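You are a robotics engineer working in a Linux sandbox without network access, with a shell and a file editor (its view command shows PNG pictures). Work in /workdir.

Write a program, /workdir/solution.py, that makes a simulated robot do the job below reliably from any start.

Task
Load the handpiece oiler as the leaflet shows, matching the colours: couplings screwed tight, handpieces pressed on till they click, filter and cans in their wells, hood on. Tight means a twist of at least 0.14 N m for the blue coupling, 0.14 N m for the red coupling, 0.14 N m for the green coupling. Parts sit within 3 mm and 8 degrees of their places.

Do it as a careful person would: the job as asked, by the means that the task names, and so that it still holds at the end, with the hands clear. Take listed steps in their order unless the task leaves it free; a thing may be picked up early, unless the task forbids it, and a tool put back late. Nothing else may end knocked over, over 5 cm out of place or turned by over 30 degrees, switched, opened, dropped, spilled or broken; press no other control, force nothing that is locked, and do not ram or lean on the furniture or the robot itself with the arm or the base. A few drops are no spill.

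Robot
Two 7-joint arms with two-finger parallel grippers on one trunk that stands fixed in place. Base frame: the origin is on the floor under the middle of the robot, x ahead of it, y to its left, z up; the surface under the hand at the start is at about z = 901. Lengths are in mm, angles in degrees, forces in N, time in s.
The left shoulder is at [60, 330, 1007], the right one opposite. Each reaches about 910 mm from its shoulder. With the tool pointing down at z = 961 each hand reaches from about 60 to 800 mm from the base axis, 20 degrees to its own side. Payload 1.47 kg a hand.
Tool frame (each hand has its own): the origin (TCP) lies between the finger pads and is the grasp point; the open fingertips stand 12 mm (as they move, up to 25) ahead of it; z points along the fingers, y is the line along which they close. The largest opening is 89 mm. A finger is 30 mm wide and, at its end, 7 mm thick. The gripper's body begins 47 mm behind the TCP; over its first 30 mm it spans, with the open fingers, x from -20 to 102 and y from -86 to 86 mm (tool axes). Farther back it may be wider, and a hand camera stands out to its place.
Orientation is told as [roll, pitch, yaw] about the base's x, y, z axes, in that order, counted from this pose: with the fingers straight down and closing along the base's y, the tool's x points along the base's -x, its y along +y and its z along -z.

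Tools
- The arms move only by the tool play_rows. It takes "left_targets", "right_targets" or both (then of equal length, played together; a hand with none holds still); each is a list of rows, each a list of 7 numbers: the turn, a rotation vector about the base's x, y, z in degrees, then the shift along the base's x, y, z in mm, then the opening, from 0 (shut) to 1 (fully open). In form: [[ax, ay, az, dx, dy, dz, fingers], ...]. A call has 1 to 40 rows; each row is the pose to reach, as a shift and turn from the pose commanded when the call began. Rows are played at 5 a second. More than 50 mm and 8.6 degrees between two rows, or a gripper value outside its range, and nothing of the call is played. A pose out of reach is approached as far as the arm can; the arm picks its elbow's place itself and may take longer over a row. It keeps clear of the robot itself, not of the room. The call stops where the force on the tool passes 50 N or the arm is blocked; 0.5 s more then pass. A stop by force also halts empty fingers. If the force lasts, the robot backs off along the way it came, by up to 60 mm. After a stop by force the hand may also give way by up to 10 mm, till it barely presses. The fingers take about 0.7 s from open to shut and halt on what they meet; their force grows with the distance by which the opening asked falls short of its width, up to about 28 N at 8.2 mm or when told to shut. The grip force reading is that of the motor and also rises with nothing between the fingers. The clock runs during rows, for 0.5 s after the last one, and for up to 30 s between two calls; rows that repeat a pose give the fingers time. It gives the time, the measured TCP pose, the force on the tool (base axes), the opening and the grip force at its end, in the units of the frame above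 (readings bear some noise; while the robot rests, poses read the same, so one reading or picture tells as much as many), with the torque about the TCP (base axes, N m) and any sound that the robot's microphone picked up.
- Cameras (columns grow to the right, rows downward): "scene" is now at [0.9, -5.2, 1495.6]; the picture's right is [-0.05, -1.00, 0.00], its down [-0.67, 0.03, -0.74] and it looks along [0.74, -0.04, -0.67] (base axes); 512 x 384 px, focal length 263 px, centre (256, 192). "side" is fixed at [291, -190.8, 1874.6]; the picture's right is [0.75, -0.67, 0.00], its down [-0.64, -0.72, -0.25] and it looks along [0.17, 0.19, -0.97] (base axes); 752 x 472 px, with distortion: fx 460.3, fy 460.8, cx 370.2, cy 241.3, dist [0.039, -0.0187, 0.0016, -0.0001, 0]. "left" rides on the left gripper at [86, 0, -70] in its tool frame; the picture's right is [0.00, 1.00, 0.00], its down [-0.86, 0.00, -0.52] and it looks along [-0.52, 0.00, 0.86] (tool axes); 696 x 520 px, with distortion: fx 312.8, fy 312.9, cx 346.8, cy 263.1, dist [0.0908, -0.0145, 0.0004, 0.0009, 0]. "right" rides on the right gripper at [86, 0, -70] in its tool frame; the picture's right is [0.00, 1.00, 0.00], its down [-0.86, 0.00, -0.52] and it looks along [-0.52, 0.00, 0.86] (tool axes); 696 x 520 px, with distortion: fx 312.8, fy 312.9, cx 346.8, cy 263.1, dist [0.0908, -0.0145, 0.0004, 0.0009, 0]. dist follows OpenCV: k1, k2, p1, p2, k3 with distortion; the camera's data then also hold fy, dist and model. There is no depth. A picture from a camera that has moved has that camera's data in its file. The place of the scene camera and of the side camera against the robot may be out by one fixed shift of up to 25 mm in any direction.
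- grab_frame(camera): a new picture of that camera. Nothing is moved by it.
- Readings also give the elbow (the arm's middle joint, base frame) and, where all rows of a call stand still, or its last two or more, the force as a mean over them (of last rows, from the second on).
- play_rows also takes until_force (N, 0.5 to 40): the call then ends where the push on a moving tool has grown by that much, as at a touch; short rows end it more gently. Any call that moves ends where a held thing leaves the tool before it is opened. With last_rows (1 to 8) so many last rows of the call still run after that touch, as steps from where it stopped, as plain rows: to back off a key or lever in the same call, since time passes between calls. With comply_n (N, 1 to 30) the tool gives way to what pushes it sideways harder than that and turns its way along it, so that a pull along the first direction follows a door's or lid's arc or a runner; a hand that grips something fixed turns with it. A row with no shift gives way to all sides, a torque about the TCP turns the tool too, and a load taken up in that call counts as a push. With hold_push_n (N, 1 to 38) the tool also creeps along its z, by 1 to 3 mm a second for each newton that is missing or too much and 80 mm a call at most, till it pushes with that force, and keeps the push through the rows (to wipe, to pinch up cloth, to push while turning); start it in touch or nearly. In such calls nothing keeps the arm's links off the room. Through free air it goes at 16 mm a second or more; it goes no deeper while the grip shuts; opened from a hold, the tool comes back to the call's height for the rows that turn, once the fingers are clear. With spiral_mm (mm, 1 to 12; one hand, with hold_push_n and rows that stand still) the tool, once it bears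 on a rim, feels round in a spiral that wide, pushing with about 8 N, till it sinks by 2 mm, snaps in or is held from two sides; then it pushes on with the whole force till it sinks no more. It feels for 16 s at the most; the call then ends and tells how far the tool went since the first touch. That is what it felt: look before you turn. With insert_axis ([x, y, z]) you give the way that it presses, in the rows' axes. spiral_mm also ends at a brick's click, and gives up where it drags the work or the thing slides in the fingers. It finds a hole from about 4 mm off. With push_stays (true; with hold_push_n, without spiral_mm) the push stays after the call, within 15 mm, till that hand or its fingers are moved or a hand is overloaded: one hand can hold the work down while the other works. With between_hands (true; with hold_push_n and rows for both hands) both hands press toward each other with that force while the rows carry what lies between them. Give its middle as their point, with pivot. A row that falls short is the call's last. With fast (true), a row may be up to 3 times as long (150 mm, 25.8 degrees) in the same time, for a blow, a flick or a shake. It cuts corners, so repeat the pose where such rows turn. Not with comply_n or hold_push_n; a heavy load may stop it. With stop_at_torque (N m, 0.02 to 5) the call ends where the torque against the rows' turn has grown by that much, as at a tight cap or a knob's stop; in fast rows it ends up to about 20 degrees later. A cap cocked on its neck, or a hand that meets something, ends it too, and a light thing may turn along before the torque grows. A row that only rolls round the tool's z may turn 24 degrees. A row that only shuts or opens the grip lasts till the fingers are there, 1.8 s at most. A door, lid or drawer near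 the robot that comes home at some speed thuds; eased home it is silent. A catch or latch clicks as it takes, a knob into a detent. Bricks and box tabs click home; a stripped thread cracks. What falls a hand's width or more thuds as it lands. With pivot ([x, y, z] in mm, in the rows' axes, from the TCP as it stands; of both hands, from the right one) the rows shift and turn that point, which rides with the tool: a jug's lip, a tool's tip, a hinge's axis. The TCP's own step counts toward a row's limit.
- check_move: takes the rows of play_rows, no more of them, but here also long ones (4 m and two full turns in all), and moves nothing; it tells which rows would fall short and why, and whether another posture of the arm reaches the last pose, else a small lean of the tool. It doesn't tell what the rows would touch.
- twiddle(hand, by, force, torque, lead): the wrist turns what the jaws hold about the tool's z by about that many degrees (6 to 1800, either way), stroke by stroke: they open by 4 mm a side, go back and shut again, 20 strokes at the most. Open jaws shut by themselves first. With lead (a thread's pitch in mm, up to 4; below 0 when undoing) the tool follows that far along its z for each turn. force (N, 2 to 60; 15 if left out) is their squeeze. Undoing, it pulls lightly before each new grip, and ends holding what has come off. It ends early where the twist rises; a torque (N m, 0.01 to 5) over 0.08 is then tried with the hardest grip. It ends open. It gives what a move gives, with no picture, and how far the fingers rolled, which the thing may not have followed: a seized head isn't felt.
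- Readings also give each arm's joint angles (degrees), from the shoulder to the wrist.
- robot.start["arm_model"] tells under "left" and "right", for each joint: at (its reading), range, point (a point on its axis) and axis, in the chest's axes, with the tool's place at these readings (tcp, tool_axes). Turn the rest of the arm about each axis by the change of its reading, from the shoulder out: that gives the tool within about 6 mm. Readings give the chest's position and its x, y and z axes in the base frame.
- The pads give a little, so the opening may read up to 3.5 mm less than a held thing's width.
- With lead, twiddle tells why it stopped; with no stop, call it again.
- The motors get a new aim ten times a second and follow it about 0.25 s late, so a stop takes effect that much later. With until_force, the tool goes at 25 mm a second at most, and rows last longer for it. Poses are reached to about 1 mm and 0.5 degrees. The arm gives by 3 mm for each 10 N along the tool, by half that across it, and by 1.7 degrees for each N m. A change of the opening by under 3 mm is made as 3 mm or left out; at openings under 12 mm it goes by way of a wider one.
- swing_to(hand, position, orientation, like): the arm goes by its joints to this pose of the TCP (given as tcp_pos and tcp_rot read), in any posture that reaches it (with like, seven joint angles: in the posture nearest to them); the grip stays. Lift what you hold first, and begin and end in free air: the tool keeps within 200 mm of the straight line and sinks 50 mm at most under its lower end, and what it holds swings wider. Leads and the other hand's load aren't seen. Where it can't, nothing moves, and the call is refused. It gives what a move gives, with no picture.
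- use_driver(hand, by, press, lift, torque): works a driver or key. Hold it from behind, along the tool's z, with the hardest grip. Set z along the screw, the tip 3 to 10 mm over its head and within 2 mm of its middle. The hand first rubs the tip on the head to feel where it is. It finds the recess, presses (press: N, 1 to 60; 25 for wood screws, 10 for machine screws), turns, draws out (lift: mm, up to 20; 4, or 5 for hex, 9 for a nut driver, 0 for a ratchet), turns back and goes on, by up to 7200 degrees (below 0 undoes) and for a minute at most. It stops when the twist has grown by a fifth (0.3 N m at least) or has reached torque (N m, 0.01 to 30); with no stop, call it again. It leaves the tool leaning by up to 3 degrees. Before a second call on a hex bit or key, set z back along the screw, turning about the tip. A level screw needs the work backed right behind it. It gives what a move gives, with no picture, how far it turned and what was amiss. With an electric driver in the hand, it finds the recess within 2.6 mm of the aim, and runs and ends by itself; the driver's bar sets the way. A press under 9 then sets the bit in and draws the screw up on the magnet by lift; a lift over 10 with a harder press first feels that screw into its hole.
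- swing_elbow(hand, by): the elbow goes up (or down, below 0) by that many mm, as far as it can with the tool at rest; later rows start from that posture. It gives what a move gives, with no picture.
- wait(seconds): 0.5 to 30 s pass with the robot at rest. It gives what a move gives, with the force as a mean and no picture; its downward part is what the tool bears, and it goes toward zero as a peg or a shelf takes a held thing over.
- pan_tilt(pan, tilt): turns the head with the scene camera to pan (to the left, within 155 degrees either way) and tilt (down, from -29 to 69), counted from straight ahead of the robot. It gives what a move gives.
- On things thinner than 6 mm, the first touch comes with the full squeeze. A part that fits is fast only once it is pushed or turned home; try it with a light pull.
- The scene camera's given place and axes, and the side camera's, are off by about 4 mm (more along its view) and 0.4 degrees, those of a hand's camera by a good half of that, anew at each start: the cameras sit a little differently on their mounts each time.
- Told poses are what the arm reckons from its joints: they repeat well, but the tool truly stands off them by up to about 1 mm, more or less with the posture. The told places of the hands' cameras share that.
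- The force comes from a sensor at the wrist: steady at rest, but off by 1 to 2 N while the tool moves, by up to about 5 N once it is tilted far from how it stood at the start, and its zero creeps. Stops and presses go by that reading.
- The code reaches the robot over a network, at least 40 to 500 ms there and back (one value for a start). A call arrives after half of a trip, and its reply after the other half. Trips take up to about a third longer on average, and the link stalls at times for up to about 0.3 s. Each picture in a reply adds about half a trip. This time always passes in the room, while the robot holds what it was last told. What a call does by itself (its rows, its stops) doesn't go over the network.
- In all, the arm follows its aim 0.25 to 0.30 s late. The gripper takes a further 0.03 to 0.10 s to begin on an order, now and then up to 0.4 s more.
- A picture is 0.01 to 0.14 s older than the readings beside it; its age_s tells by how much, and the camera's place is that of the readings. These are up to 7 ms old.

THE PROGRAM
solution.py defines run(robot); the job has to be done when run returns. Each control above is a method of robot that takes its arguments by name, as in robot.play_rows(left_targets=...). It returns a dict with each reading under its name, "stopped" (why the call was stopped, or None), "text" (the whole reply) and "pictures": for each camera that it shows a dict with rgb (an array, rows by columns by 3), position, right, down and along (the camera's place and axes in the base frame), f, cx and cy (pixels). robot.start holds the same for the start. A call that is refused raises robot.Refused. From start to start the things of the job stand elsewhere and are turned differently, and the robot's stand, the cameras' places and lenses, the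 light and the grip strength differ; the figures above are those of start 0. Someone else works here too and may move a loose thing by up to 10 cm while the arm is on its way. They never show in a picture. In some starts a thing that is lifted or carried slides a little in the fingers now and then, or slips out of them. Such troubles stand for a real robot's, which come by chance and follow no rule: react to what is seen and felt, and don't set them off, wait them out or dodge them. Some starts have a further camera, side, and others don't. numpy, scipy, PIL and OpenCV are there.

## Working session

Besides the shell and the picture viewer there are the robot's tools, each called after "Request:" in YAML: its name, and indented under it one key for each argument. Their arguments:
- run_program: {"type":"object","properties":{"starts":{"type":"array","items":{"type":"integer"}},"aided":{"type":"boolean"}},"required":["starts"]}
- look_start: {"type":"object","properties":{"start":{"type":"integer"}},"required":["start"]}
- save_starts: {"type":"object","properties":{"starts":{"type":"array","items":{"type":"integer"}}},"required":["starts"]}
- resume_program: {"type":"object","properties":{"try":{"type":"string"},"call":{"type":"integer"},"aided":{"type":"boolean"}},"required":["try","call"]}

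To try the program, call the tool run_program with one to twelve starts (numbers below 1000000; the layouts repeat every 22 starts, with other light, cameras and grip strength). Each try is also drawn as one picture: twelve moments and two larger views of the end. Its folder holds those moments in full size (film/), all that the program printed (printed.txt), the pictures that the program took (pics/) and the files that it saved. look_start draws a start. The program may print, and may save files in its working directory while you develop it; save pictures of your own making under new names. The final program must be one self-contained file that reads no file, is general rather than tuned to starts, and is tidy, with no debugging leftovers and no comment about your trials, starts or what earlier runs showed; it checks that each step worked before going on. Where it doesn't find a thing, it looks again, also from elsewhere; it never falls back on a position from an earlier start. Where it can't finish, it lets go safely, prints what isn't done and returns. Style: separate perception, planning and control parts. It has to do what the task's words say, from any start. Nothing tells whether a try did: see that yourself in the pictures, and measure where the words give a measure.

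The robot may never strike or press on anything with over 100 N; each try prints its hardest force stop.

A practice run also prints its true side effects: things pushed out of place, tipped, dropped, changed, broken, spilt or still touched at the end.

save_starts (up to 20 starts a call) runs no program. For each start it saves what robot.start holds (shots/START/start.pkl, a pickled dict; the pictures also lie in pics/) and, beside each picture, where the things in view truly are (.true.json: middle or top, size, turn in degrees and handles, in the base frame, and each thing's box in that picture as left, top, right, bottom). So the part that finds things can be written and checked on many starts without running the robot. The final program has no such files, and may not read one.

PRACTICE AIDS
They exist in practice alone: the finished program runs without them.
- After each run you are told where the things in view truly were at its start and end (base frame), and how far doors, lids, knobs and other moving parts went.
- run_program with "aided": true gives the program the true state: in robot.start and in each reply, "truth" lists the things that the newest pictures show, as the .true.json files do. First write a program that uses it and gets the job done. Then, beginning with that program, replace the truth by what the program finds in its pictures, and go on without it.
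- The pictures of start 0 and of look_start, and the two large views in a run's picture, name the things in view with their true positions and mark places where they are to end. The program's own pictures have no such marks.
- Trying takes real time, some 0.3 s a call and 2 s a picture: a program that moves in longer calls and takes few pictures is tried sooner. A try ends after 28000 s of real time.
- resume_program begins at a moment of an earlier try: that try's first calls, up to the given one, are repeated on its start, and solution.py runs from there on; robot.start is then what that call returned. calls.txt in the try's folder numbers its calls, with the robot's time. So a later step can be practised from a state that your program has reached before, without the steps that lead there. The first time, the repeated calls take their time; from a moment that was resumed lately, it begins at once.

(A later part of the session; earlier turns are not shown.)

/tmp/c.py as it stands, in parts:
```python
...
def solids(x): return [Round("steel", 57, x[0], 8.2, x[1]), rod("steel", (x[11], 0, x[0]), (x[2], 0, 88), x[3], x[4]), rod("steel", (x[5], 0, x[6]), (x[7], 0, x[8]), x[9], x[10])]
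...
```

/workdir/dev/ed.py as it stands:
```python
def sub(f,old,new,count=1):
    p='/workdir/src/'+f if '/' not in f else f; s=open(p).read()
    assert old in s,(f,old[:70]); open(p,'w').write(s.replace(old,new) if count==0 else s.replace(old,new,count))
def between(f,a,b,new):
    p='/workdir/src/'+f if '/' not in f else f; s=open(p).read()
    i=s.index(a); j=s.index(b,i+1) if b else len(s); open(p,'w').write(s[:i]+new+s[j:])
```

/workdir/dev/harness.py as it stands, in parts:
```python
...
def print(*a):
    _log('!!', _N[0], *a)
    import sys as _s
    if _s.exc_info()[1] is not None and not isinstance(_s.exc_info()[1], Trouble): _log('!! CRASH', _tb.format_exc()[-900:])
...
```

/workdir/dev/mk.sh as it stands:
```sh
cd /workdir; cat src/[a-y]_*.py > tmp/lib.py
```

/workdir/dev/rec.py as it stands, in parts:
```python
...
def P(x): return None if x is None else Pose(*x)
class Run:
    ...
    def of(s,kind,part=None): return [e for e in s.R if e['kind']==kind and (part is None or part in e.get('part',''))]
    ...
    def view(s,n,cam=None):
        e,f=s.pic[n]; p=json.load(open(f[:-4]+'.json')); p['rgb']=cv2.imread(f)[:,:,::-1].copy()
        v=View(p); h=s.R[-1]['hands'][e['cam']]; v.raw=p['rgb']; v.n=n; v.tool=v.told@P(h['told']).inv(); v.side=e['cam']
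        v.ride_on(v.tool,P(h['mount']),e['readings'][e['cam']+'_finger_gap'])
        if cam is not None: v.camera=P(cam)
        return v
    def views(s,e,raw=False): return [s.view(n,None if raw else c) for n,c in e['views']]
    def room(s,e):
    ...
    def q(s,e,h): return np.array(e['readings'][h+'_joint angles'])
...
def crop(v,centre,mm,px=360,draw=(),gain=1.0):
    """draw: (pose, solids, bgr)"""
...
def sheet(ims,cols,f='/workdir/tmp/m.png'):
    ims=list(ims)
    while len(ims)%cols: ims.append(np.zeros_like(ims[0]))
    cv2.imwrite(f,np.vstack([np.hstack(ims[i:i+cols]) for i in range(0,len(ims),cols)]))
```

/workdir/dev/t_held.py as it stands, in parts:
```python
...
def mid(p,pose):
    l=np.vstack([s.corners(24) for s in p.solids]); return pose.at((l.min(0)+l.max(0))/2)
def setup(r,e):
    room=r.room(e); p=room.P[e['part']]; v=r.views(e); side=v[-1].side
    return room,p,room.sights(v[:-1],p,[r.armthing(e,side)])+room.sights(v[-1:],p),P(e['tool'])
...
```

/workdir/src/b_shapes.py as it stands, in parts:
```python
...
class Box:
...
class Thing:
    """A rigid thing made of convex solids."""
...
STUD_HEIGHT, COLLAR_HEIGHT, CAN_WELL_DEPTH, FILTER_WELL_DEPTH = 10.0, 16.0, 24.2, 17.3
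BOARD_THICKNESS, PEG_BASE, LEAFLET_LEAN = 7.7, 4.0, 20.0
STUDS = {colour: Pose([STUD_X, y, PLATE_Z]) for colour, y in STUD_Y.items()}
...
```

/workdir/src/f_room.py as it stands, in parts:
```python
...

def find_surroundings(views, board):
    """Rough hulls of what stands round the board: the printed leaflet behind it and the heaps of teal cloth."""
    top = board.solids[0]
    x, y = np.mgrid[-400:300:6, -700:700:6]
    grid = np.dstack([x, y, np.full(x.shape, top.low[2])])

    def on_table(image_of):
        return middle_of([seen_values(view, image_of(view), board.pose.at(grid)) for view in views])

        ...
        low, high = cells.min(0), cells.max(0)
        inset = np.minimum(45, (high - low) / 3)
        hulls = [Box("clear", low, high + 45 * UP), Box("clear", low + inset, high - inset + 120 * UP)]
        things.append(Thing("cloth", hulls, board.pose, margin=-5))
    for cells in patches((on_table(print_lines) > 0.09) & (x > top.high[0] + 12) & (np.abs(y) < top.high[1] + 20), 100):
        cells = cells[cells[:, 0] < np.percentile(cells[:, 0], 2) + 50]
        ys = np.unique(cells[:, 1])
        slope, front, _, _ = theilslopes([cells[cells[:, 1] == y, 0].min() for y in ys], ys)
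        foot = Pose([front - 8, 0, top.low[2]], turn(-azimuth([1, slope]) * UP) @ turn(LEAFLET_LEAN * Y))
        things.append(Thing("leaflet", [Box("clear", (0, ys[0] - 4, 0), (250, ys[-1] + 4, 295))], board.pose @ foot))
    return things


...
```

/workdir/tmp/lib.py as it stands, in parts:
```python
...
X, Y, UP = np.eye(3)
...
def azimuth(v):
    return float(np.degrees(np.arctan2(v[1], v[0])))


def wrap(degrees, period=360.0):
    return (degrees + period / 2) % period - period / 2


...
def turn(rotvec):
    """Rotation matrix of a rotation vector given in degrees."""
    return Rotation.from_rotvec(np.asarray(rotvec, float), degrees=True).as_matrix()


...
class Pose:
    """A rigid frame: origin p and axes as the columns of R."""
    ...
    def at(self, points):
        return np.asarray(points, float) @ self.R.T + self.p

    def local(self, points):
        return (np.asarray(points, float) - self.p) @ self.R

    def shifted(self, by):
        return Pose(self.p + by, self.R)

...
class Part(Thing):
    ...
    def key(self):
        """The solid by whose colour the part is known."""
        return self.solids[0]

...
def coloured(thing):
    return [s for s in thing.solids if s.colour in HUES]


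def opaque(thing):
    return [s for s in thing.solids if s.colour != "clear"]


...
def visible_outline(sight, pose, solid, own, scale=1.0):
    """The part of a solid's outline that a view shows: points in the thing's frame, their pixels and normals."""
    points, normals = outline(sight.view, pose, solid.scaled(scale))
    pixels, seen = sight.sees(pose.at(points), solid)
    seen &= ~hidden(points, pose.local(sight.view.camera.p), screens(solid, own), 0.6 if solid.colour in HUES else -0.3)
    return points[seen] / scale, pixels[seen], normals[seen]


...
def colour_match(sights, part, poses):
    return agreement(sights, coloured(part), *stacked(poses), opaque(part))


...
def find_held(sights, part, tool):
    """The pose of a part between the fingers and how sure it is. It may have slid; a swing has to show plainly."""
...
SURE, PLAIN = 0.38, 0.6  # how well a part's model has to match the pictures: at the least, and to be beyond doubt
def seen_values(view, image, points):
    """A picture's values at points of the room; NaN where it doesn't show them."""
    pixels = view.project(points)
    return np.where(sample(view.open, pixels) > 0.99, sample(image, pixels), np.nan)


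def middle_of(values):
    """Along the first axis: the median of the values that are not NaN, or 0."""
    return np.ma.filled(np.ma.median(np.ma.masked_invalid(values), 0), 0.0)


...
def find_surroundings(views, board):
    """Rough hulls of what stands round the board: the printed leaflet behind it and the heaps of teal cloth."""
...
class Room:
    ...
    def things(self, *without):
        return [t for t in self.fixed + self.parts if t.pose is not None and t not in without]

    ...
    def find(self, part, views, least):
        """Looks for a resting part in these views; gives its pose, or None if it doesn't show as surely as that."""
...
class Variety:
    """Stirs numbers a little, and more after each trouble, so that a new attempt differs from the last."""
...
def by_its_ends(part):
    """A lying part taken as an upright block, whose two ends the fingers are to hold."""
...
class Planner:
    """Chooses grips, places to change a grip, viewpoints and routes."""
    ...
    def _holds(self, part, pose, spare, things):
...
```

```bash
cd /workdir && cat > dev/v_held.py <<'E'
import sys; sys.path[:0]=['/workdir/dev']
from t_held import *
ims=[]
for a in sys.argv[2:]:
    run,n=a.split(':'); r=Run(run); e=r.at(int(n),'held'); room,p,S,tool=setup(r,e); t=e['truth'][p.name]
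    pose,s=find_held(S,p,tool); tp=p.pose.shifted(t['centre']-mid(p,p.pose))
    print(a,'prior err',mid(p,p.pose)-t['centre'],'fit',mid(p,pose)-t['centre'],round(s,2),colour_match(S,p,[tp,pose]).round(2).tolist())
    for k in S: ims.append(crop(k.view,tp.at(p.key.middle),float(sys.argv[1]),330,[(x,[visible_outline(k,x,so,opaque(p))[0] for so in coloured(p)],c) for x,c in((tp,(0,255,0)),(pose,(0,0,255)))]))
    while len(ims)%3: ims.append(ims[0]*0)
sheet(ims,3)
E
python3 dev/v_held.py 55 016_start19:768 016_start22:918 016_start14:199
```

```text
016_start19:768 prior err [-0.6  0.6 -3.1] fit [1.4 0.2 7.8] 0.85 [0.84, 0.77]
016_start22:918 prior err [1.  0.2 5.6] fit [1.  0.2 5.3] 0.91 [0.86, 0.9]
016_start14:199 prior err [ 0.2 -1.   0.5] fit [ 3.6 -3.6  0.5] 0.7 [0.77, 0.89]
```

View /workdir/tmp/m.png

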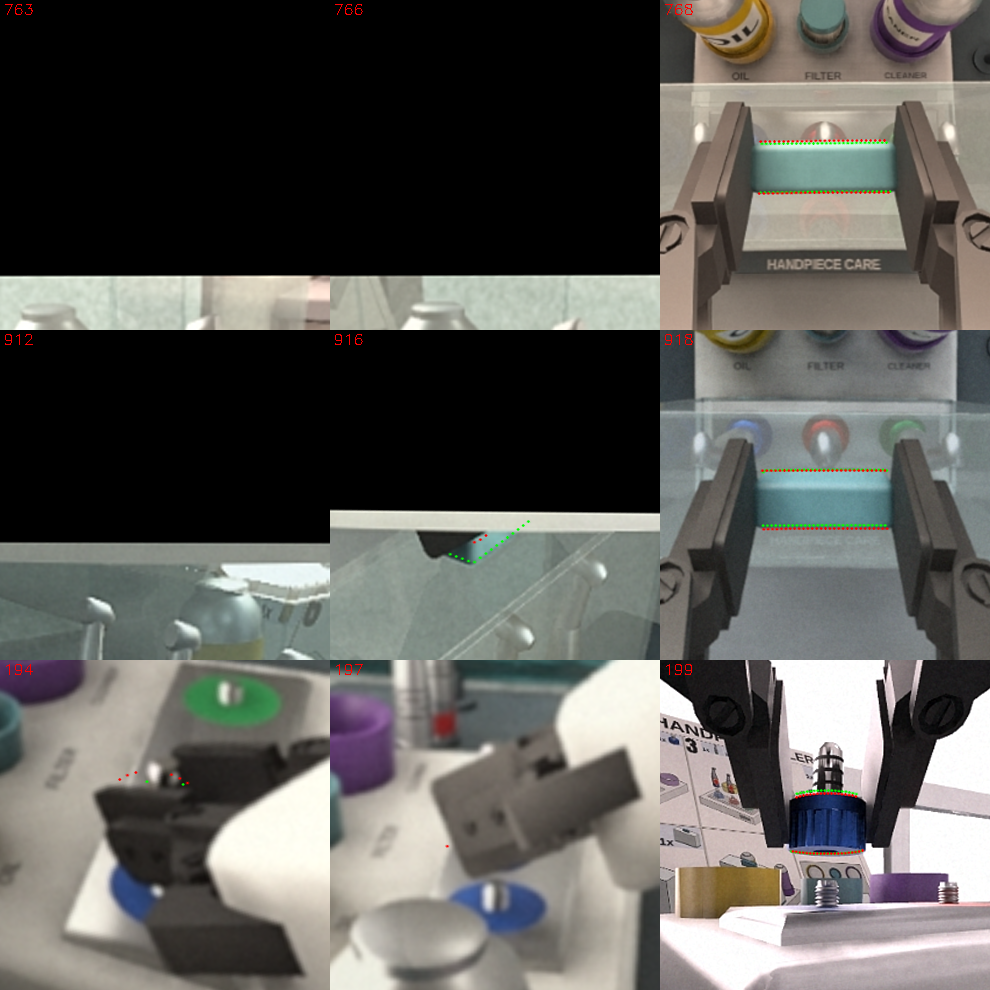

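```bash
cd /workdir && cat > dev/f.sh <<'E'
#!/bin/sh
awk -v a=$2 -v b=$3 '{ if ($1+0>0) n=$1+0; if (n>=a && n<=b) print }' /workdir/runs/$1/log.txt | grep -v "PIC\|anchor\|play_ \[0. 0. 0.\]  at.*gap 8[89]" | { if [ -z "$4" ]; then grep -v " swing .*gap [0-9.]*  $"; else cat; fi; } | sed -E 's/stopped in row.*/STOP/; s/\{.until_force.: ([0-9]+).0\}/uf\1/; s/\{.hold_push.*-1\]\}/SPIRAL/; s/, / /g; s/  +/ /g; s/\[ /[/g; s/ \([0-9.]+s\)$//; s/(at \[[^]]*\]) \[[^]]*\]/\1/; s/(F \[[^]]*\]) \[[^]]*\]/\1/; s/the (left|right) tool went since the first touch//' | cut -c1-200
E
chmod +x dev/f.sh; for s in 15 22; do grep "find green handpiece" runs/016_start$s/log.txt | sed -E 's/foot \[[^]]*\]//; s/  +/ /g' | tail -6; done; dev/f.sh 016_start21 30 41; dev/f.sh 016_start15 126 137; dev/f.sh 016_start2 132 145 | tail -9;  dev/f.sh 016_start17 690 702 | tail -3; dev/f.sh 016_start19 160 173 | tail -5; dev/f.sh 016_start22 962 970 all
```

```text
 find green handpiece tilt 0.1 az -117 yaw 0.1 seatoff [ 0.4 -0.1 1.7] | TRUE(637) err [ 0.7 -0.9 0.6] tilt 0 yaw 2 (0.5s)
 find green handpiece tilt 0.1 az -34 yaw 12.1 seatoff [ 0.2 -0.1 1.4] | TRUE(660) err [ 0.5 -0.3 0.4] tilt 0 yaw 7 (0.5s)
 find green handpiece tilt 0.1 az -10 yaw -3.9 seatoff [0.4 0.2 1.4] | TRUE(683) err [ 0.7 -0.8 0.4] tilt 0 yaw 3 (0.5s)
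 find green handpiece tilt 0.1 az -3 yaw 17.1 seatoff [0.3 0.3 1.4] | TRUE(706) err [0.5 0.4 0.4] tilt 0 yaw 13 (0.4s)
 find green handpiece tilt 0.1 az -10 yaw 8.1 seatoff [0.5 0.2 1.7] | TRUE(758) err [ 0.7 -0.2 0.8] tilt 0 yaw 1 (0.5s)
 find green handpiece tilt 0.1 az -25 yaw 11.1 seatoff [0.1 0.3 0.1] | TRUE(787) err [ 0.2 -0. 0.2] tilt 0 yaw 1 (0.4s)
 find green handpiece tilt 0.1 az -73 yaw -11.6 seatoff [ 0.3 -0.2 1.6] | TRUE(582) err [-1.1 -0.1 -0.7] tilt 0 yaw -7 (0.4s)
 find green handpiece tilt 0.1 az -82 yaw 2.4 seatoff [ 0.1 -0.4 1.6] | TRUE(605) err [-1.3 0.4 -0.6] tilt 0 yaw 0 (0.5s)
 find green handpiece tilt 0.0 az -73 yaw -9.6 seatoff [ 0.4 -0.3 1.6] | TRUE(628) err [-0.9 -0.1 -0.6] tilt 0 yaw -5 (0.5s)
 find green handpiece tilt 0.1 az -92 yaw 3.5 seatoff [ 0.5 -0.2 1.6] | TRUE(677) err [-1.7 0.1 -0.5] tilt 0 yaw 0 (0.4s)
 find green handpiece tilt 0.0 az -86 yaw -7.5 seatoff [ 0.4 -0.1 1.5] | TRUE(700) err [-0.8 -0.4 -0.6] tilt 0 yaw -9 (0.4s)
 find green handpiece tilt 0.0 az -83 yaw -8.5 seatoff [ 0.2 -0.1 0.5] | TRUE(729) err [-1. -0.4 -0.6] tilt 0 yaw -8 (0.5s)
 find blue coupling foot [499.8 -64.5 903.8] tilt 90.0 az 151 yaw -28.8 | TRUE(33) err [-0.5 -0.1 -1.2] tilt 90 yaw -118
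 next_move blue coupling: r lean 9 cam 151 open 41 -> r lean 80 cam -8 open 41 seat True merit 1.3
34 60 r play_ [0. 0. 0.] at [436.0 -7.0 1032.2] F [-0.7 0.0 0.0] gap 42.0 
 shift_of [2.9 0. 0. ] foot [502.7 -64.5 903.8] tilt 90.0 az 151 yaw -28.8 | TRUE(37) err [2.4 -0. -1.2] tilt 90 yaw -118
38 68 r play_ [7.1 -2.3 -54.8] uf4 at [484.9 -54.0 924.0] F [-0.4 0.1 0.5] gap 42.0 
39 70 r play_ [0. 0. 0.] at [484.8 -54.0 924.0] F [-0.5 0.3 0.6] gap 0.0 
40 71 r play_ [0. 0. 0.] at [484.8 -54.0 924.0] F [-0.3 0.1 0.5] gap 42.0 
41 73 r play_ [-4.2 2.3 54.8] at [479.7 -52.0 978.3] F [-0.6 -0.1 0.5] gap 42.0 
!! 41 Trouble: the fingers shut to 0 mm not to the 26 mm of the blue coupling.
 find red coupling foot [444.8 75.4 917.4] tilt 113.7 az 139 yaw 139.0 | TRUE(129) err [-1. 0.7 0.6] tilt 115 yaw -29
 next_move red coupling: l lean 0 cam -130 open 50 -> l lean 0 cam -142 open 50 seat False merit 2.2
130 321 l play_ [0. 0. 0.] at [442.6 -3.4 982.9] F [-0.3 0.2 0.4] gap 50.4 
 shift_of [0.3 0.1 0. ] foot [445.1 75.5 917.4] tilt 113.7 az 139 yaw 139.0 | TRUE(133) err [-0.7 0.7 0.6] tilt 115 yaw -29
134 328 l play_ [0.3 0.1 -55. ] uf4 at [428.2 80.1 929.9] F [-0.4 0.1 0.3] gap 50.4 
135 330 l play_ [0. 0. 0.] at [431.1 77.9 939.0] F [0.2 -0.5 13.2] gap 18.4 
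136 332 l play_ [0. 0. 0.] at [431.1 78.0 940.5] F [-0.5 -0.1 0.4] gap 49.7 
137 334 l play_ [0. 0. 55.] at [428.3 80.5 985.1] F [-0.6 -0.1 0.3] gap 49.7 
!! 137 Trouble: the fingers shut to 18 mm not to the 34 mm of the red coupling.
 find red coupling foot [706.5 -226.2 911.6] tilt 90.0 az 49 yaw 48.7 | TRUE(138) err [-0.3 -0.6 -0.4] tilt 90 yaw 50
 next_move red coupling: r lean 0 cam -41 open 49 -> r lean 0 cam 44 open 49 seat False merit 2.2
139 314 r play_ [0. 0. 0.] at [774.1 -201.0 1000.4] F [-0.4 -0.3 -0.6] gap 50.0 
 shift_of [-0.3 1.6 0. ] foot [706.3 -224.7 911.6] tilt 90.0 az 49 yaw 48.7 | TRUE(142) err [-0.6 1. -0.4] tilt 90 yaw 50
143 321 r play_ [-0.3 1.6 -55. ] uf4 at [717.5 -212.4 929.6] F [0.5 0.1 -0.3] gap 50.0 
144 323 r play_ [0. 0. 0.] at [717.3 -211.6 929.5] F [0.4 0.6 -0.2] gap 33.5 
145 325 r play_ [0. 0. 45.] at [717.8 -211.5 969.7] F [0.3 0.2 0.5] gap 0.0 STOP
!! 145 Trouble: the red coupling slipped out of the fingers.
 find oil can foot [653.6 69.2 944.9] tilt 0.8 az -50 yaw -3.5 seatoff [-0.9 0.5 0.6] | TRUE(702) err [0.1 0.6 -1.4] tilt 0 yaw -7
 moved ['mist filter']
!! 702 Trouble: the mist filter isn't where it was.
 next_move red coupling: r lean 29 cam 48 open 41 -> r lean 59 cam -145 open 41 seat True merit 0.9
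167 388 r play_ [0. 0. 0.] at [300.2 -520.1 1200.1] F [-0.2 0.4 -0.1] gap 41.2 
 shift_of None foot [359.9 15.5 917.2] tilt 90.0 az -131 yaw 48.6 | TRUE(172) err [61.5 44.6 -7.8] tilt 0 yaw 43
173 398 r play_ [0. 0. 0.] at [334.7 -13.3 989.5] F [-0.4 0.2 0.1] gap 41.2 
!! 173 Trouble: the red coupling isn't where it was.
964 1858 l swing at [272.2 143.2 1069.6] q [49 -66 -1 156 -11 61 -159] gap 88.8 
 find_part sure 0.43
 find_part sure 0.27
 find splash hood None
 find_part sure 0.43
 find splash hood foot [160.6 167.5 939. ] tilt 90.0 az -36 yaw 144.1 | TRUE(966) err [-92.5 66.4 -31. ] tilt 0 yaw -35
 next_move splash hood: l lean 29 cam -35 open 59 -> l lean 59 cam -4 open 59 seat True merit 2.0
967 1862 l play_ [0. 0. 0.] at [272.1 143.5 1069.4] F [0.3 -0.3 0.4] gap 60.0 
968 1867 l swing at [293.8 71.3 1012.4] q [42 0 3 109 4 100 9] gap 63.6 
!! 968 Trouble: the left arm fell short of its goal (None).
969 1868 l swing at [293.8 69.8 1013.8] q [42 0 3 109 4 100 10] gap 63.2 stopped (left hand): the held thing left the tool; the commanded pose is now the measured one 
!! 969 Trouble: the left arm fell short of its goal (stopped (left hand): the held thing left the tool; the commanded pose is now the measured one).
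970 1870 l swing at [399.9 300.2 1108.9] q [1 -18 2 110 2 97 3] gap 60.0 
```

```bash
cd /workdir && dev/f.sh 016_start22 927 933 all | cut -c1-150; grep "find splash" runs/016_start22/log.txt | tail -6 | cut -c1-150 | sed 's/  */ /g';  grep "find blue coup" runs/016_start21/log.txt | head -4 | cut -c1-150| sed 's/  */ /g'; dev/f.sh 016_start19 138 166 | cut -c1-150; cat > /tmp/a.py <<'E'
import sys; sys.path[:0]=['/workdir/dev']
from rec import *
ims=[]
r=Run('016_start19'); e=r.at(166,'find'); room=r.room(e); p=room.P['red coupling']; V=r.views(e); pose=room.find(p,V,SURE)
ims+=[crop(v,p.centre,70,300,[(pose,p.solids,(0,255,0))]) for v in V+[r.view(172)]]
r=Run('016_start21'); e=r.at(37,'shift'); room=r.room(e); p=room.P['blue coupling']; V=r.views(e)
ims+=[crop(v,p.centre,50,300,[(p.pose,p.solids,(0,255,0))]) for v in V]
r=Run('016_start22'); e=r.at(966,'find'); room=r.room(e); p=room.P['splash hood']; V=r.views(e)
ims+=[crop(v,p.centre,90,300,[(p.pose,p.solids[:1],(0,255,0))]) for v in V]
r=Run('016_start17'); e=r.at(702,'find'); room=r.room(e); p=room.P['mist filter']; V=r.views(e)
ims+=[crop(v,p.centre,50,300,[(p.pose,p.solids[:1],(0,255,0))]) for v in V]
sheet(ims,4)
E
python3 /tmp/a.py
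```

```text
927 1801 l play_ [0. 0. 126.5] at [564.3 -61.2 1232.9] F [0.2 -0.2 -1.5] gap 44.4 
!! 927 Trouble: the splash hood doesn't go into its place.
928 1805 l swing at [306.4 62.5 1093.3] q [51 -46 0 145 -9 52 19] gap 44.4 
929 1808 l play_ [0. 0. -193.2] uf4 at [306.8 62.4 1050.6] F [0.2 -0.3 -1.9] gap 44.4 STOP
930 1809 l play_ [0. 0. 0.] at [306.8 62.4 1050.7] F [0.4 -0.3 0.3] gap 64.0 
931 1811 l play_ [-13. 9.3 60. ] at [293.5 72.0 1111.1] F [0.2 -0.3 0.2] gap 64.0 
932 1813 l swing at [392.1 306.7 1155.1] q [5 -42 1 128 -3 75 7] gap 64.0 
933 1814 l swing at [300.0 520.3 1199.8] q [-38 -36 -1 112 0 93 -3] gap 64.0 
 find splash hood foot [361.6 -27.8 936. ] tilt 90.0 az 135 yaw 134.7 | TRUE(959) err [ 4.1 -40. -34. ] tilt 0 yaw -35 (0.4s)
 find splash hood None (0.4s)
 find splash hood foot [160.6 167.5 939. ] tilt 90.0 az -36 yaw 144.1 | TRUE(966) err [-92.5 66.4 -31. ] tilt 0 yaw -35 (0.2s)
 find splash hood foot [349.7 54.6 900.4] tilt 0.0 az 0 yaw -28.5 | TRUE(997) err [-0.3 0.6 -0.8] tilt 0 yaw -29 (0.5s)
 find splash hood foot [349.8 54.5 900.4] tilt 0.0 az 0 yaw -28.8 | TRUE(1005) err [-0.2 0.5 -0.8] tilt 0 yaw -29 (0.1s)
 find splash hood foot [567.3 -62.9 943.6] tilt 0.1 az 52 yaw 175.1 seatoff [-0. 0.2 0. ] | TRUE(1044) err [-0.6 0.3 -1.6] tilt 0 yaw 176 (0.1s
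 find blue coupling foot [500.6 -63. 903.8] tilt 90.0 az 153 yaw -26.7 | TRUE(27) err [-0. 0.9 -1.2] tilt 90 yaw -118 (0.7s)
 find blue coupling foot [499.8 -64.5 903.8] tilt 90.0 az 151 yaw -28.8 | TRUE(33) err [-0.5 -0.1 -1.2] tilt 90 yaw -118 (0.3s)
 find blue coupling foot [439.1 -4.8 903.8] tilt 90.0 az 117 yaw -63.5 | TRUE(69) err [-0.7 0.9 -2.2] tilt 89 yaw -64 (0.7s)
 find blue coupling foot [440.6 -3.9 903.8] tilt 90.0 az 122 yaw -58.4 | TRUE(77) err [-0.6 1. -2.2] tilt 89 yaw -64 (0.3s)
 find red coupling foot [674.9 -502.2 924.9] tilt 90.0 az 78 yaw 77.7 | TRUE(138) err [0.6 0.5 -3.1] tilt 90 yaw 76
 next_move red coupling: r lean 0 cam -12 open 50 -> r lean 0 cam 138 open 50 seat False merit 2.2
139 331 r play_ [0. 0. 0.] at [736.2 -512.1 1009.2] F [-0.2 0.1 -0.1] gap 50.0 
 shift_of [-2.6 0.4 0. ] foot [672.4 -501.9 924.9] tilt 90.0 az 78 yaw 77.7 | TRUE(142) err [-2. 0.9 -3.1] tilt 90 yaw 76
143 337 r play_ [-2.6 0.4 -55. ] uf4 at [676.3 -485.3 942.4] F [-0.2 0.4 0.3] gap 50.0 
144 339 r play_ [0. 0. 0.] at [676.4 -485.3 942.6] F [0.0 0.3 0.4] gap 34.4 
145 341 r play_ [0. 0. 45.] at [676.3 -485.1 987.3] F [-0.2 0.3 -0.2] gap 34.4 
150 352 r play_ [0. 0. -33.] uf4 at [350.1 0.3 946.9] F [0.0 0.2 -0.2] gap 34.4 
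151 356 r play_ [0. 0. -15.] uf4 at [350.2 0.6 934.9] F [-0.3 0.4 0.6] gap 34.4 STOP
152 357 r play_ [0. 0. 0.] at [350.2 0.6 934.9] F [-0.2 0.5 0.1] gap 50.4 
153 359 r play_ [0. 0. 55.] at [349.9 0.1 990.6] F [-0.3 0.4 0.4] gap 50.4 
 find red coupling foot [359.9 15.5 917.2] tilt 90.0 az -131 yaw 48.6 | TRUE(164) err [-0.5 1.6 -2.8] tilt 90 yaw -133
 next_move red coupling: r lean 29 cam 48 open 41 -> r lean 59 cam -145 open 41 seat True merit 0.9
```

View /workdir/tmp/m.png

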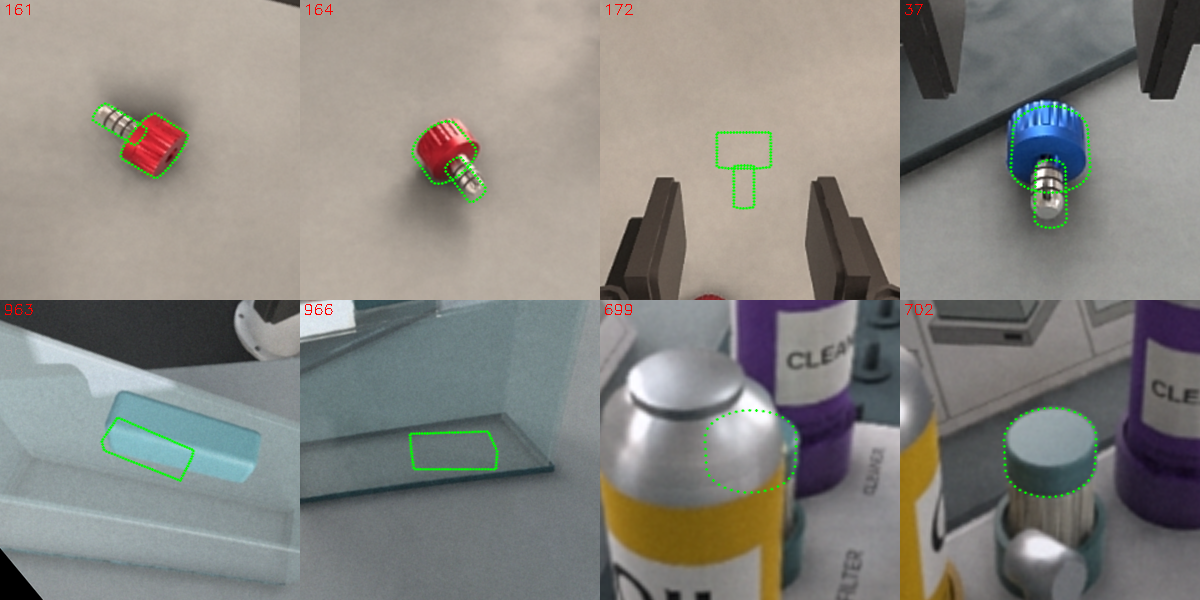

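```bash
cd /workdir && cat > /tmp/a.py <<'E'
import sys; sys.path[:0]=['/workdir/dev']
from rec import *
ims=[]
for run in('016_start3','016_start11'):
    r=Run(run); e=r.of('plan')[0]; room=r.room(e); p=room.P['blue coupling']; PL=Planner(room,r.arms,Variety())
    print(run,p.pose.p,p.pose.z*10,[(t.name,t.pose.p,np.array(t.solids[0].low),np.array(t.solids[0].high)) for t in room.fixed if t.name in('leaflet','board')], room.board.pose.local(p.centre))
    b=by_its_ends(p)
    for label,ign in(('all',[]),('noparts',room.parts),('no leaflet',[t for t in room.fixed if t.name=='leaflet']),('noparts,pegs',room.parts+[t for t in room.fixed if t.name=='peg']),('noparts,leaflet',room.parts+[t for t in room.fixed if t.name=='leaflet']),('noparts,board',room.parts+[room.board]),('table only',room.parts+room.fixed[1:])):
        o=[]
        for q in(p,b):
            h=PL._holds(q,q.pose,8,room.things(p,*ign)); o.append(((h.room>=0).sum(),np.isfinite(h.merit['right']).sum()))
        print('  ',label,np.array(o).tolist())
    ims+=[crop(v,p.centre,170,350) for v in r.views(r.at(e['n'],'find'))]
sheet(ims,4)
E
python3 /tmp/a.py
```

```text
016_start3 [ 736.9 -215.3  920.6] [ 5.6 -8.3  0. ] [('board', array([591.3,  35.1, 914.6]), array([-136. , -306. ,   -7.7]), array([123. , 306.5,   0. ])), ('leaflet', array([743.9,  38. , 906.9]), array([   0., -302.,    0.]), array([250., 168., 295.]))] [ 145.4 -260.3    6. ]
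   all [[0, 0], [0, 0]]
   noparts [[0, 0], [0, 0]]
   no leaflet [[40, 0], [84, 23]]
   noparts,pegs [[0, 0], [0, 0]]
   noparts,leaflet [[40, 0], [87, 26]]
   noparts,board [[0, 0], [0, 0]]
   table only [[91, 10], [138, 63]]
016_start11 [ 842.4 -305.5  905.8] [ -0.2 -10.    0. ] [('board', array([628. , -77.6, 900. ]), array([-136.5, -296.5,   -7.7]), array([127.5, 296.5,   0. ])), ('leaflet', array([765.3, -58.2, 892.3]), array([   0., -200.,    0.]), array([250., 150., 295.]))] [ 179.  -264.     5.9]
   all [[24, 0], [35, 0]]
   noparts [[24, 0], [40, 5]]
   no leaflet [[53, 0], [95, 9]]
   noparts,pegs [[24, 0], [40, 5]]
   noparts,leaflet [[53, 0], [129, 27]]
   noparts,board [[24, 0], [40, 5]]
   table only [[84, 0], [138, 27]]
```

View /workdir/tmp/m.png

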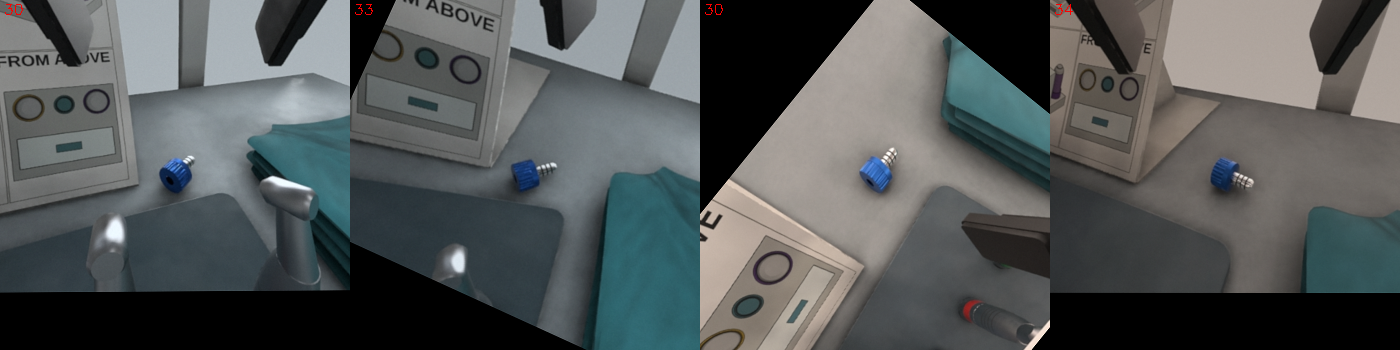

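```bash
cd /workdir && cat > /tmp/a.py <<'E'
import sys; sys.path[:0]=['/workdir/dev']
from rec import *
seen={}; ims=[]
for d in sorted(glob.glob('/workdir/runs/01[3-6]*')): seen[int(d.split('start')[1])%22]=d
for k,d in sorted(seen.items()):
    r=Run(d); e=r.of('find')[0]; room=r.room(e); V=r.views(e); b=room.board
    L=[t for t in find_surroundings(V,b) if t.name=='leaflet']
    print(k,'%.2f'%room.scale,[(round(b.pose.local(t.pose.p)[0]-b.solids[0].high[0]),round(wrap(azimuth(t.pose.y)-azimuth(b.pose.y))),int(t.solids[0].low[1]),int(t.solids[0].high[1])) for t in L],end='; ')
    t=L[0]; z,y=np.mgrid[150:-30:-2,320:-320:-2]; g=t.pose.at(np.dstack([0*y+8,y,z]))
    im=np.clip(middle_of([seen_values(v,v.grey,g) for v in V]),0,255).astype(np.uint8); im=cv2.cvtColor(im,cv2.COLOR_GRAY2BGR)
    for yy in(t.solids[0].low[1],t.solids[0].high[1]): cv2.line(im,(int((320-yy)/2),60),(int((320-yy)/2),90),(0,0,255),1)
    cv2.putText(im,str(k),(3,14),0,.5,(0,0,255),1); ims.append(im)
sheet(ims,4)
E
python3 /tmp/a.py
```

```text
0 0.93 [(28, 0, -152, 270)]; 1 0.94 [(21, 0, -296, 162)]; 2 0.96 [(30, -4, -188, 210)]; 3 1.07 [(30, -2, -302, 168)]; 4 0.97 [(12, 0, -206, 156)]; 5 1.04 [(8, 0, -206, 204)]; 6 1.03 [(20, 4, -278, 150)]; 7 0.99 [(33, 0, -266, 162)]; 8 0.96 [(17, -3, -212, 186)]; 9 1.05 [(22, -2, -200, 234)]; 10 0.99 [(31, 0, -254, 174)]; 11 1.06 [(11, -2, -200, 150)]; 12 0.96 [(29, -3, -242, 186)]; 13 0.99 [(14, -5, -116, 168)]; 14 1.00 [(23, 4, -176, 168)]; 15 0.97 [(21, -4, -194, 222)]; 16 1.03 [(23, -4, -134, 240)]; 17 1.00 [(38, 0, -230, 168)]; 18 1.00 [(32, 0, -182, 210)]; 19 0.98 [(14, -1, -200, 132)]; 20 1.05 [(7, 0, -266, 156)]; 21 1.00 [(18, -3, -302, 126)]; 
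```

View /workdir/tmp/m.png

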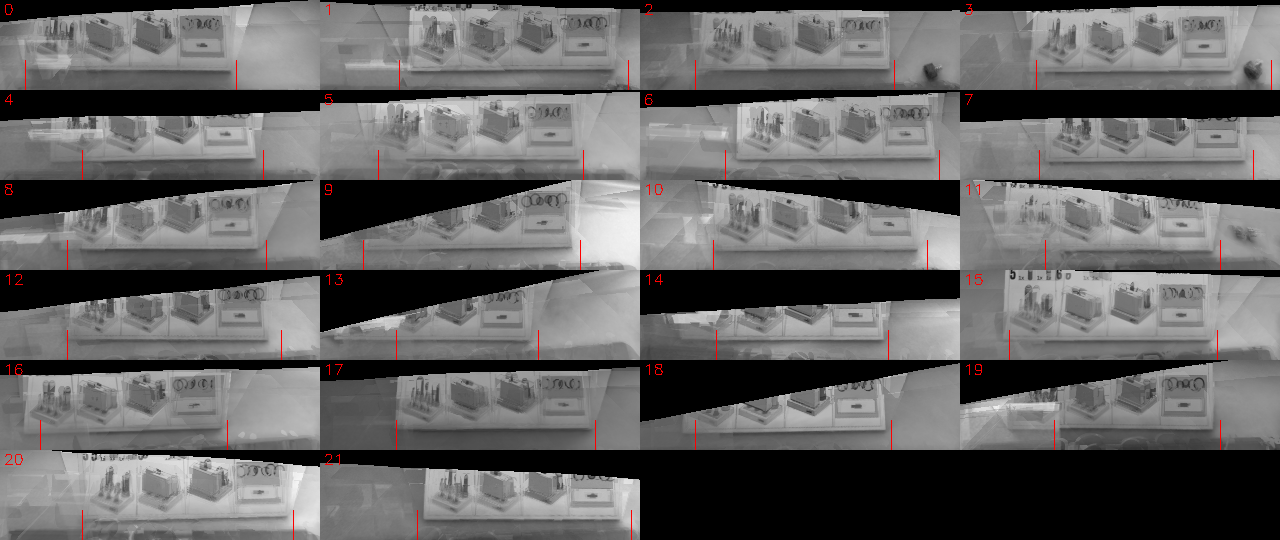

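```bash
cd /workdir && cat > /tmp/e.py <<'E'
import sys; sys.path[:0]=['/workdir/dev']
from ed import *
sub('f_room.py','''        foot = Pose([front - 8, 0, top.low[2]], turn(-azimuth([1, slope]) * UP) @ turn(LEAFLET_LEAN * Y))
        things.append(Thing("leaflet", [Box("clear", (0, ys[0] - 4, 0), (250, ys[-1] + 4, 295))], board.pose @ foot))
''','''        foot = board.pose @ Pose([front - 8, 0, top.low[2]], turn(-azimuth([1, slope]) * UP) @ turn(LEAFLET_LEAN * Y))
        right = leaflet_end(views, foot, ys[0]) - 4
        hull = Box("clear", (0, right, 0), (250, max(ys[-1], right + LEAFLET_WIDTH) + 4, 295))
        things.append(Thing("leaflet", [hull], foot))
''')
sub('f_room.py','''def find_surroundings(''','''def leaflet_end(views, foot, rough):
    """Where the dark line along the leaflet's foot ends on the right, near a rough value."""
    y, z = np.mgrid[rough - 30:rough + 220:2, -26:27:2]
    strip = foot.at(np.dstack([np.full(y.shape, 8), y, z]))
    light = np.log(middle_of([seen_values(view, view.grey, strip) for view in views]) + 5)
    lined = ndimage.binary_opening((ndimage.grey_closing(light, (1, 7)) - light).max(1) > 0.06, np.ones(45))
    return y[lined, 0].min() if lined.any() else rough


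def find_surroundings(''')
sub('b_shapes.py','BOARD_THICKNESS, PEG_BASE, LEAFLET_LEAN = 7.7, 4.0, 20.0','BOARD_THICKNESS, PEG_BASE, LEAFLET_LEAN, LEAFLET_WIDTH = 7.7, 4.0, 20.0, 400.0')
E
python3 /tmp/e.py; sh dev/mk.sh; python3 /tmp/a.py >/dev/null
```

```text
(no output)
```

View /workdir/tmp/m.png

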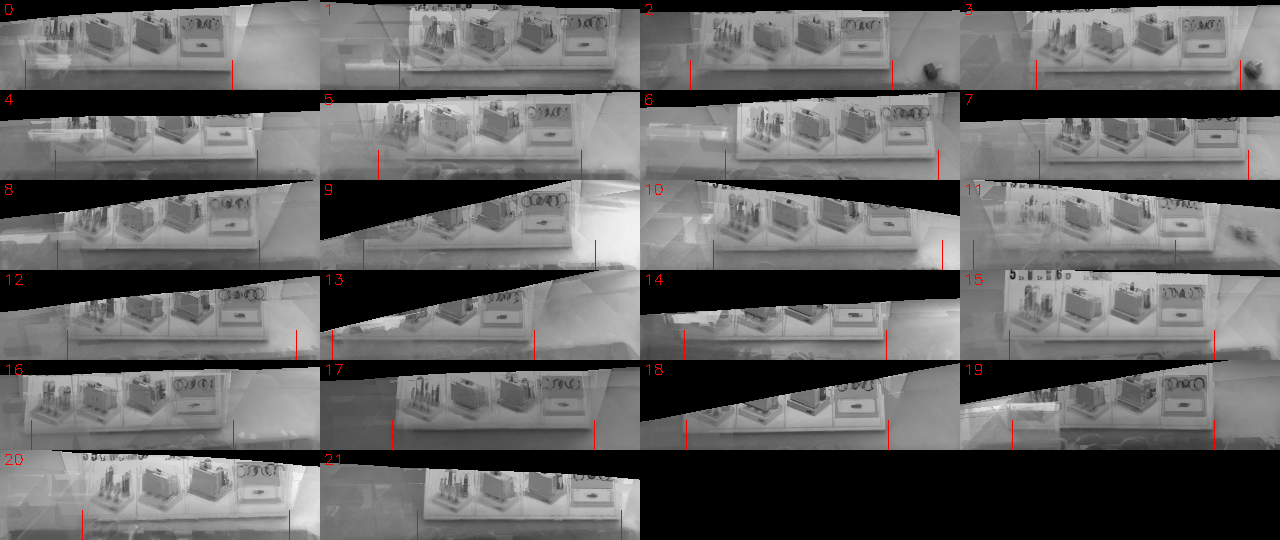

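```bash
cd /workdir && cat > /tmp/e.py <<'E'
import sys; sys.path[:0]=['/workdir/dev']
from ed import *
between('f_room.py','def leaflet_end(','def find_surroundings','''def leaflet_end(views, foot, rough):
    """The leaflet's right end, a margin past the level lines of its print; the rough one may take in what lies by it."""
    y, z = np.mgrid[rough - 30:rough + 150:2, 24:72:2]
    strip = foot.at(np.dstack([np.full(y.shape, 8), y, z]))
    light = np.log(middle_of([seen_values(view, view.grey, strip) for view in views]) + 5)
    steps = np.abs(light[:, 2:] - light[:, :-2])
    lined = ndimage.binary_opening(ndimage.binary_dilation((steps > 0.07) & (steps < 1), np.ones((1, 2))), np.ones((26, 1)))
    return max(y[lined.any(1), 0].min() - 24, rough) if lined.any() else rough


''')
E
python3 /tmp/e.py; sh dev/mk.sh; python3 /tmp/a.py >/dev/null
```

```text
(no output)
```

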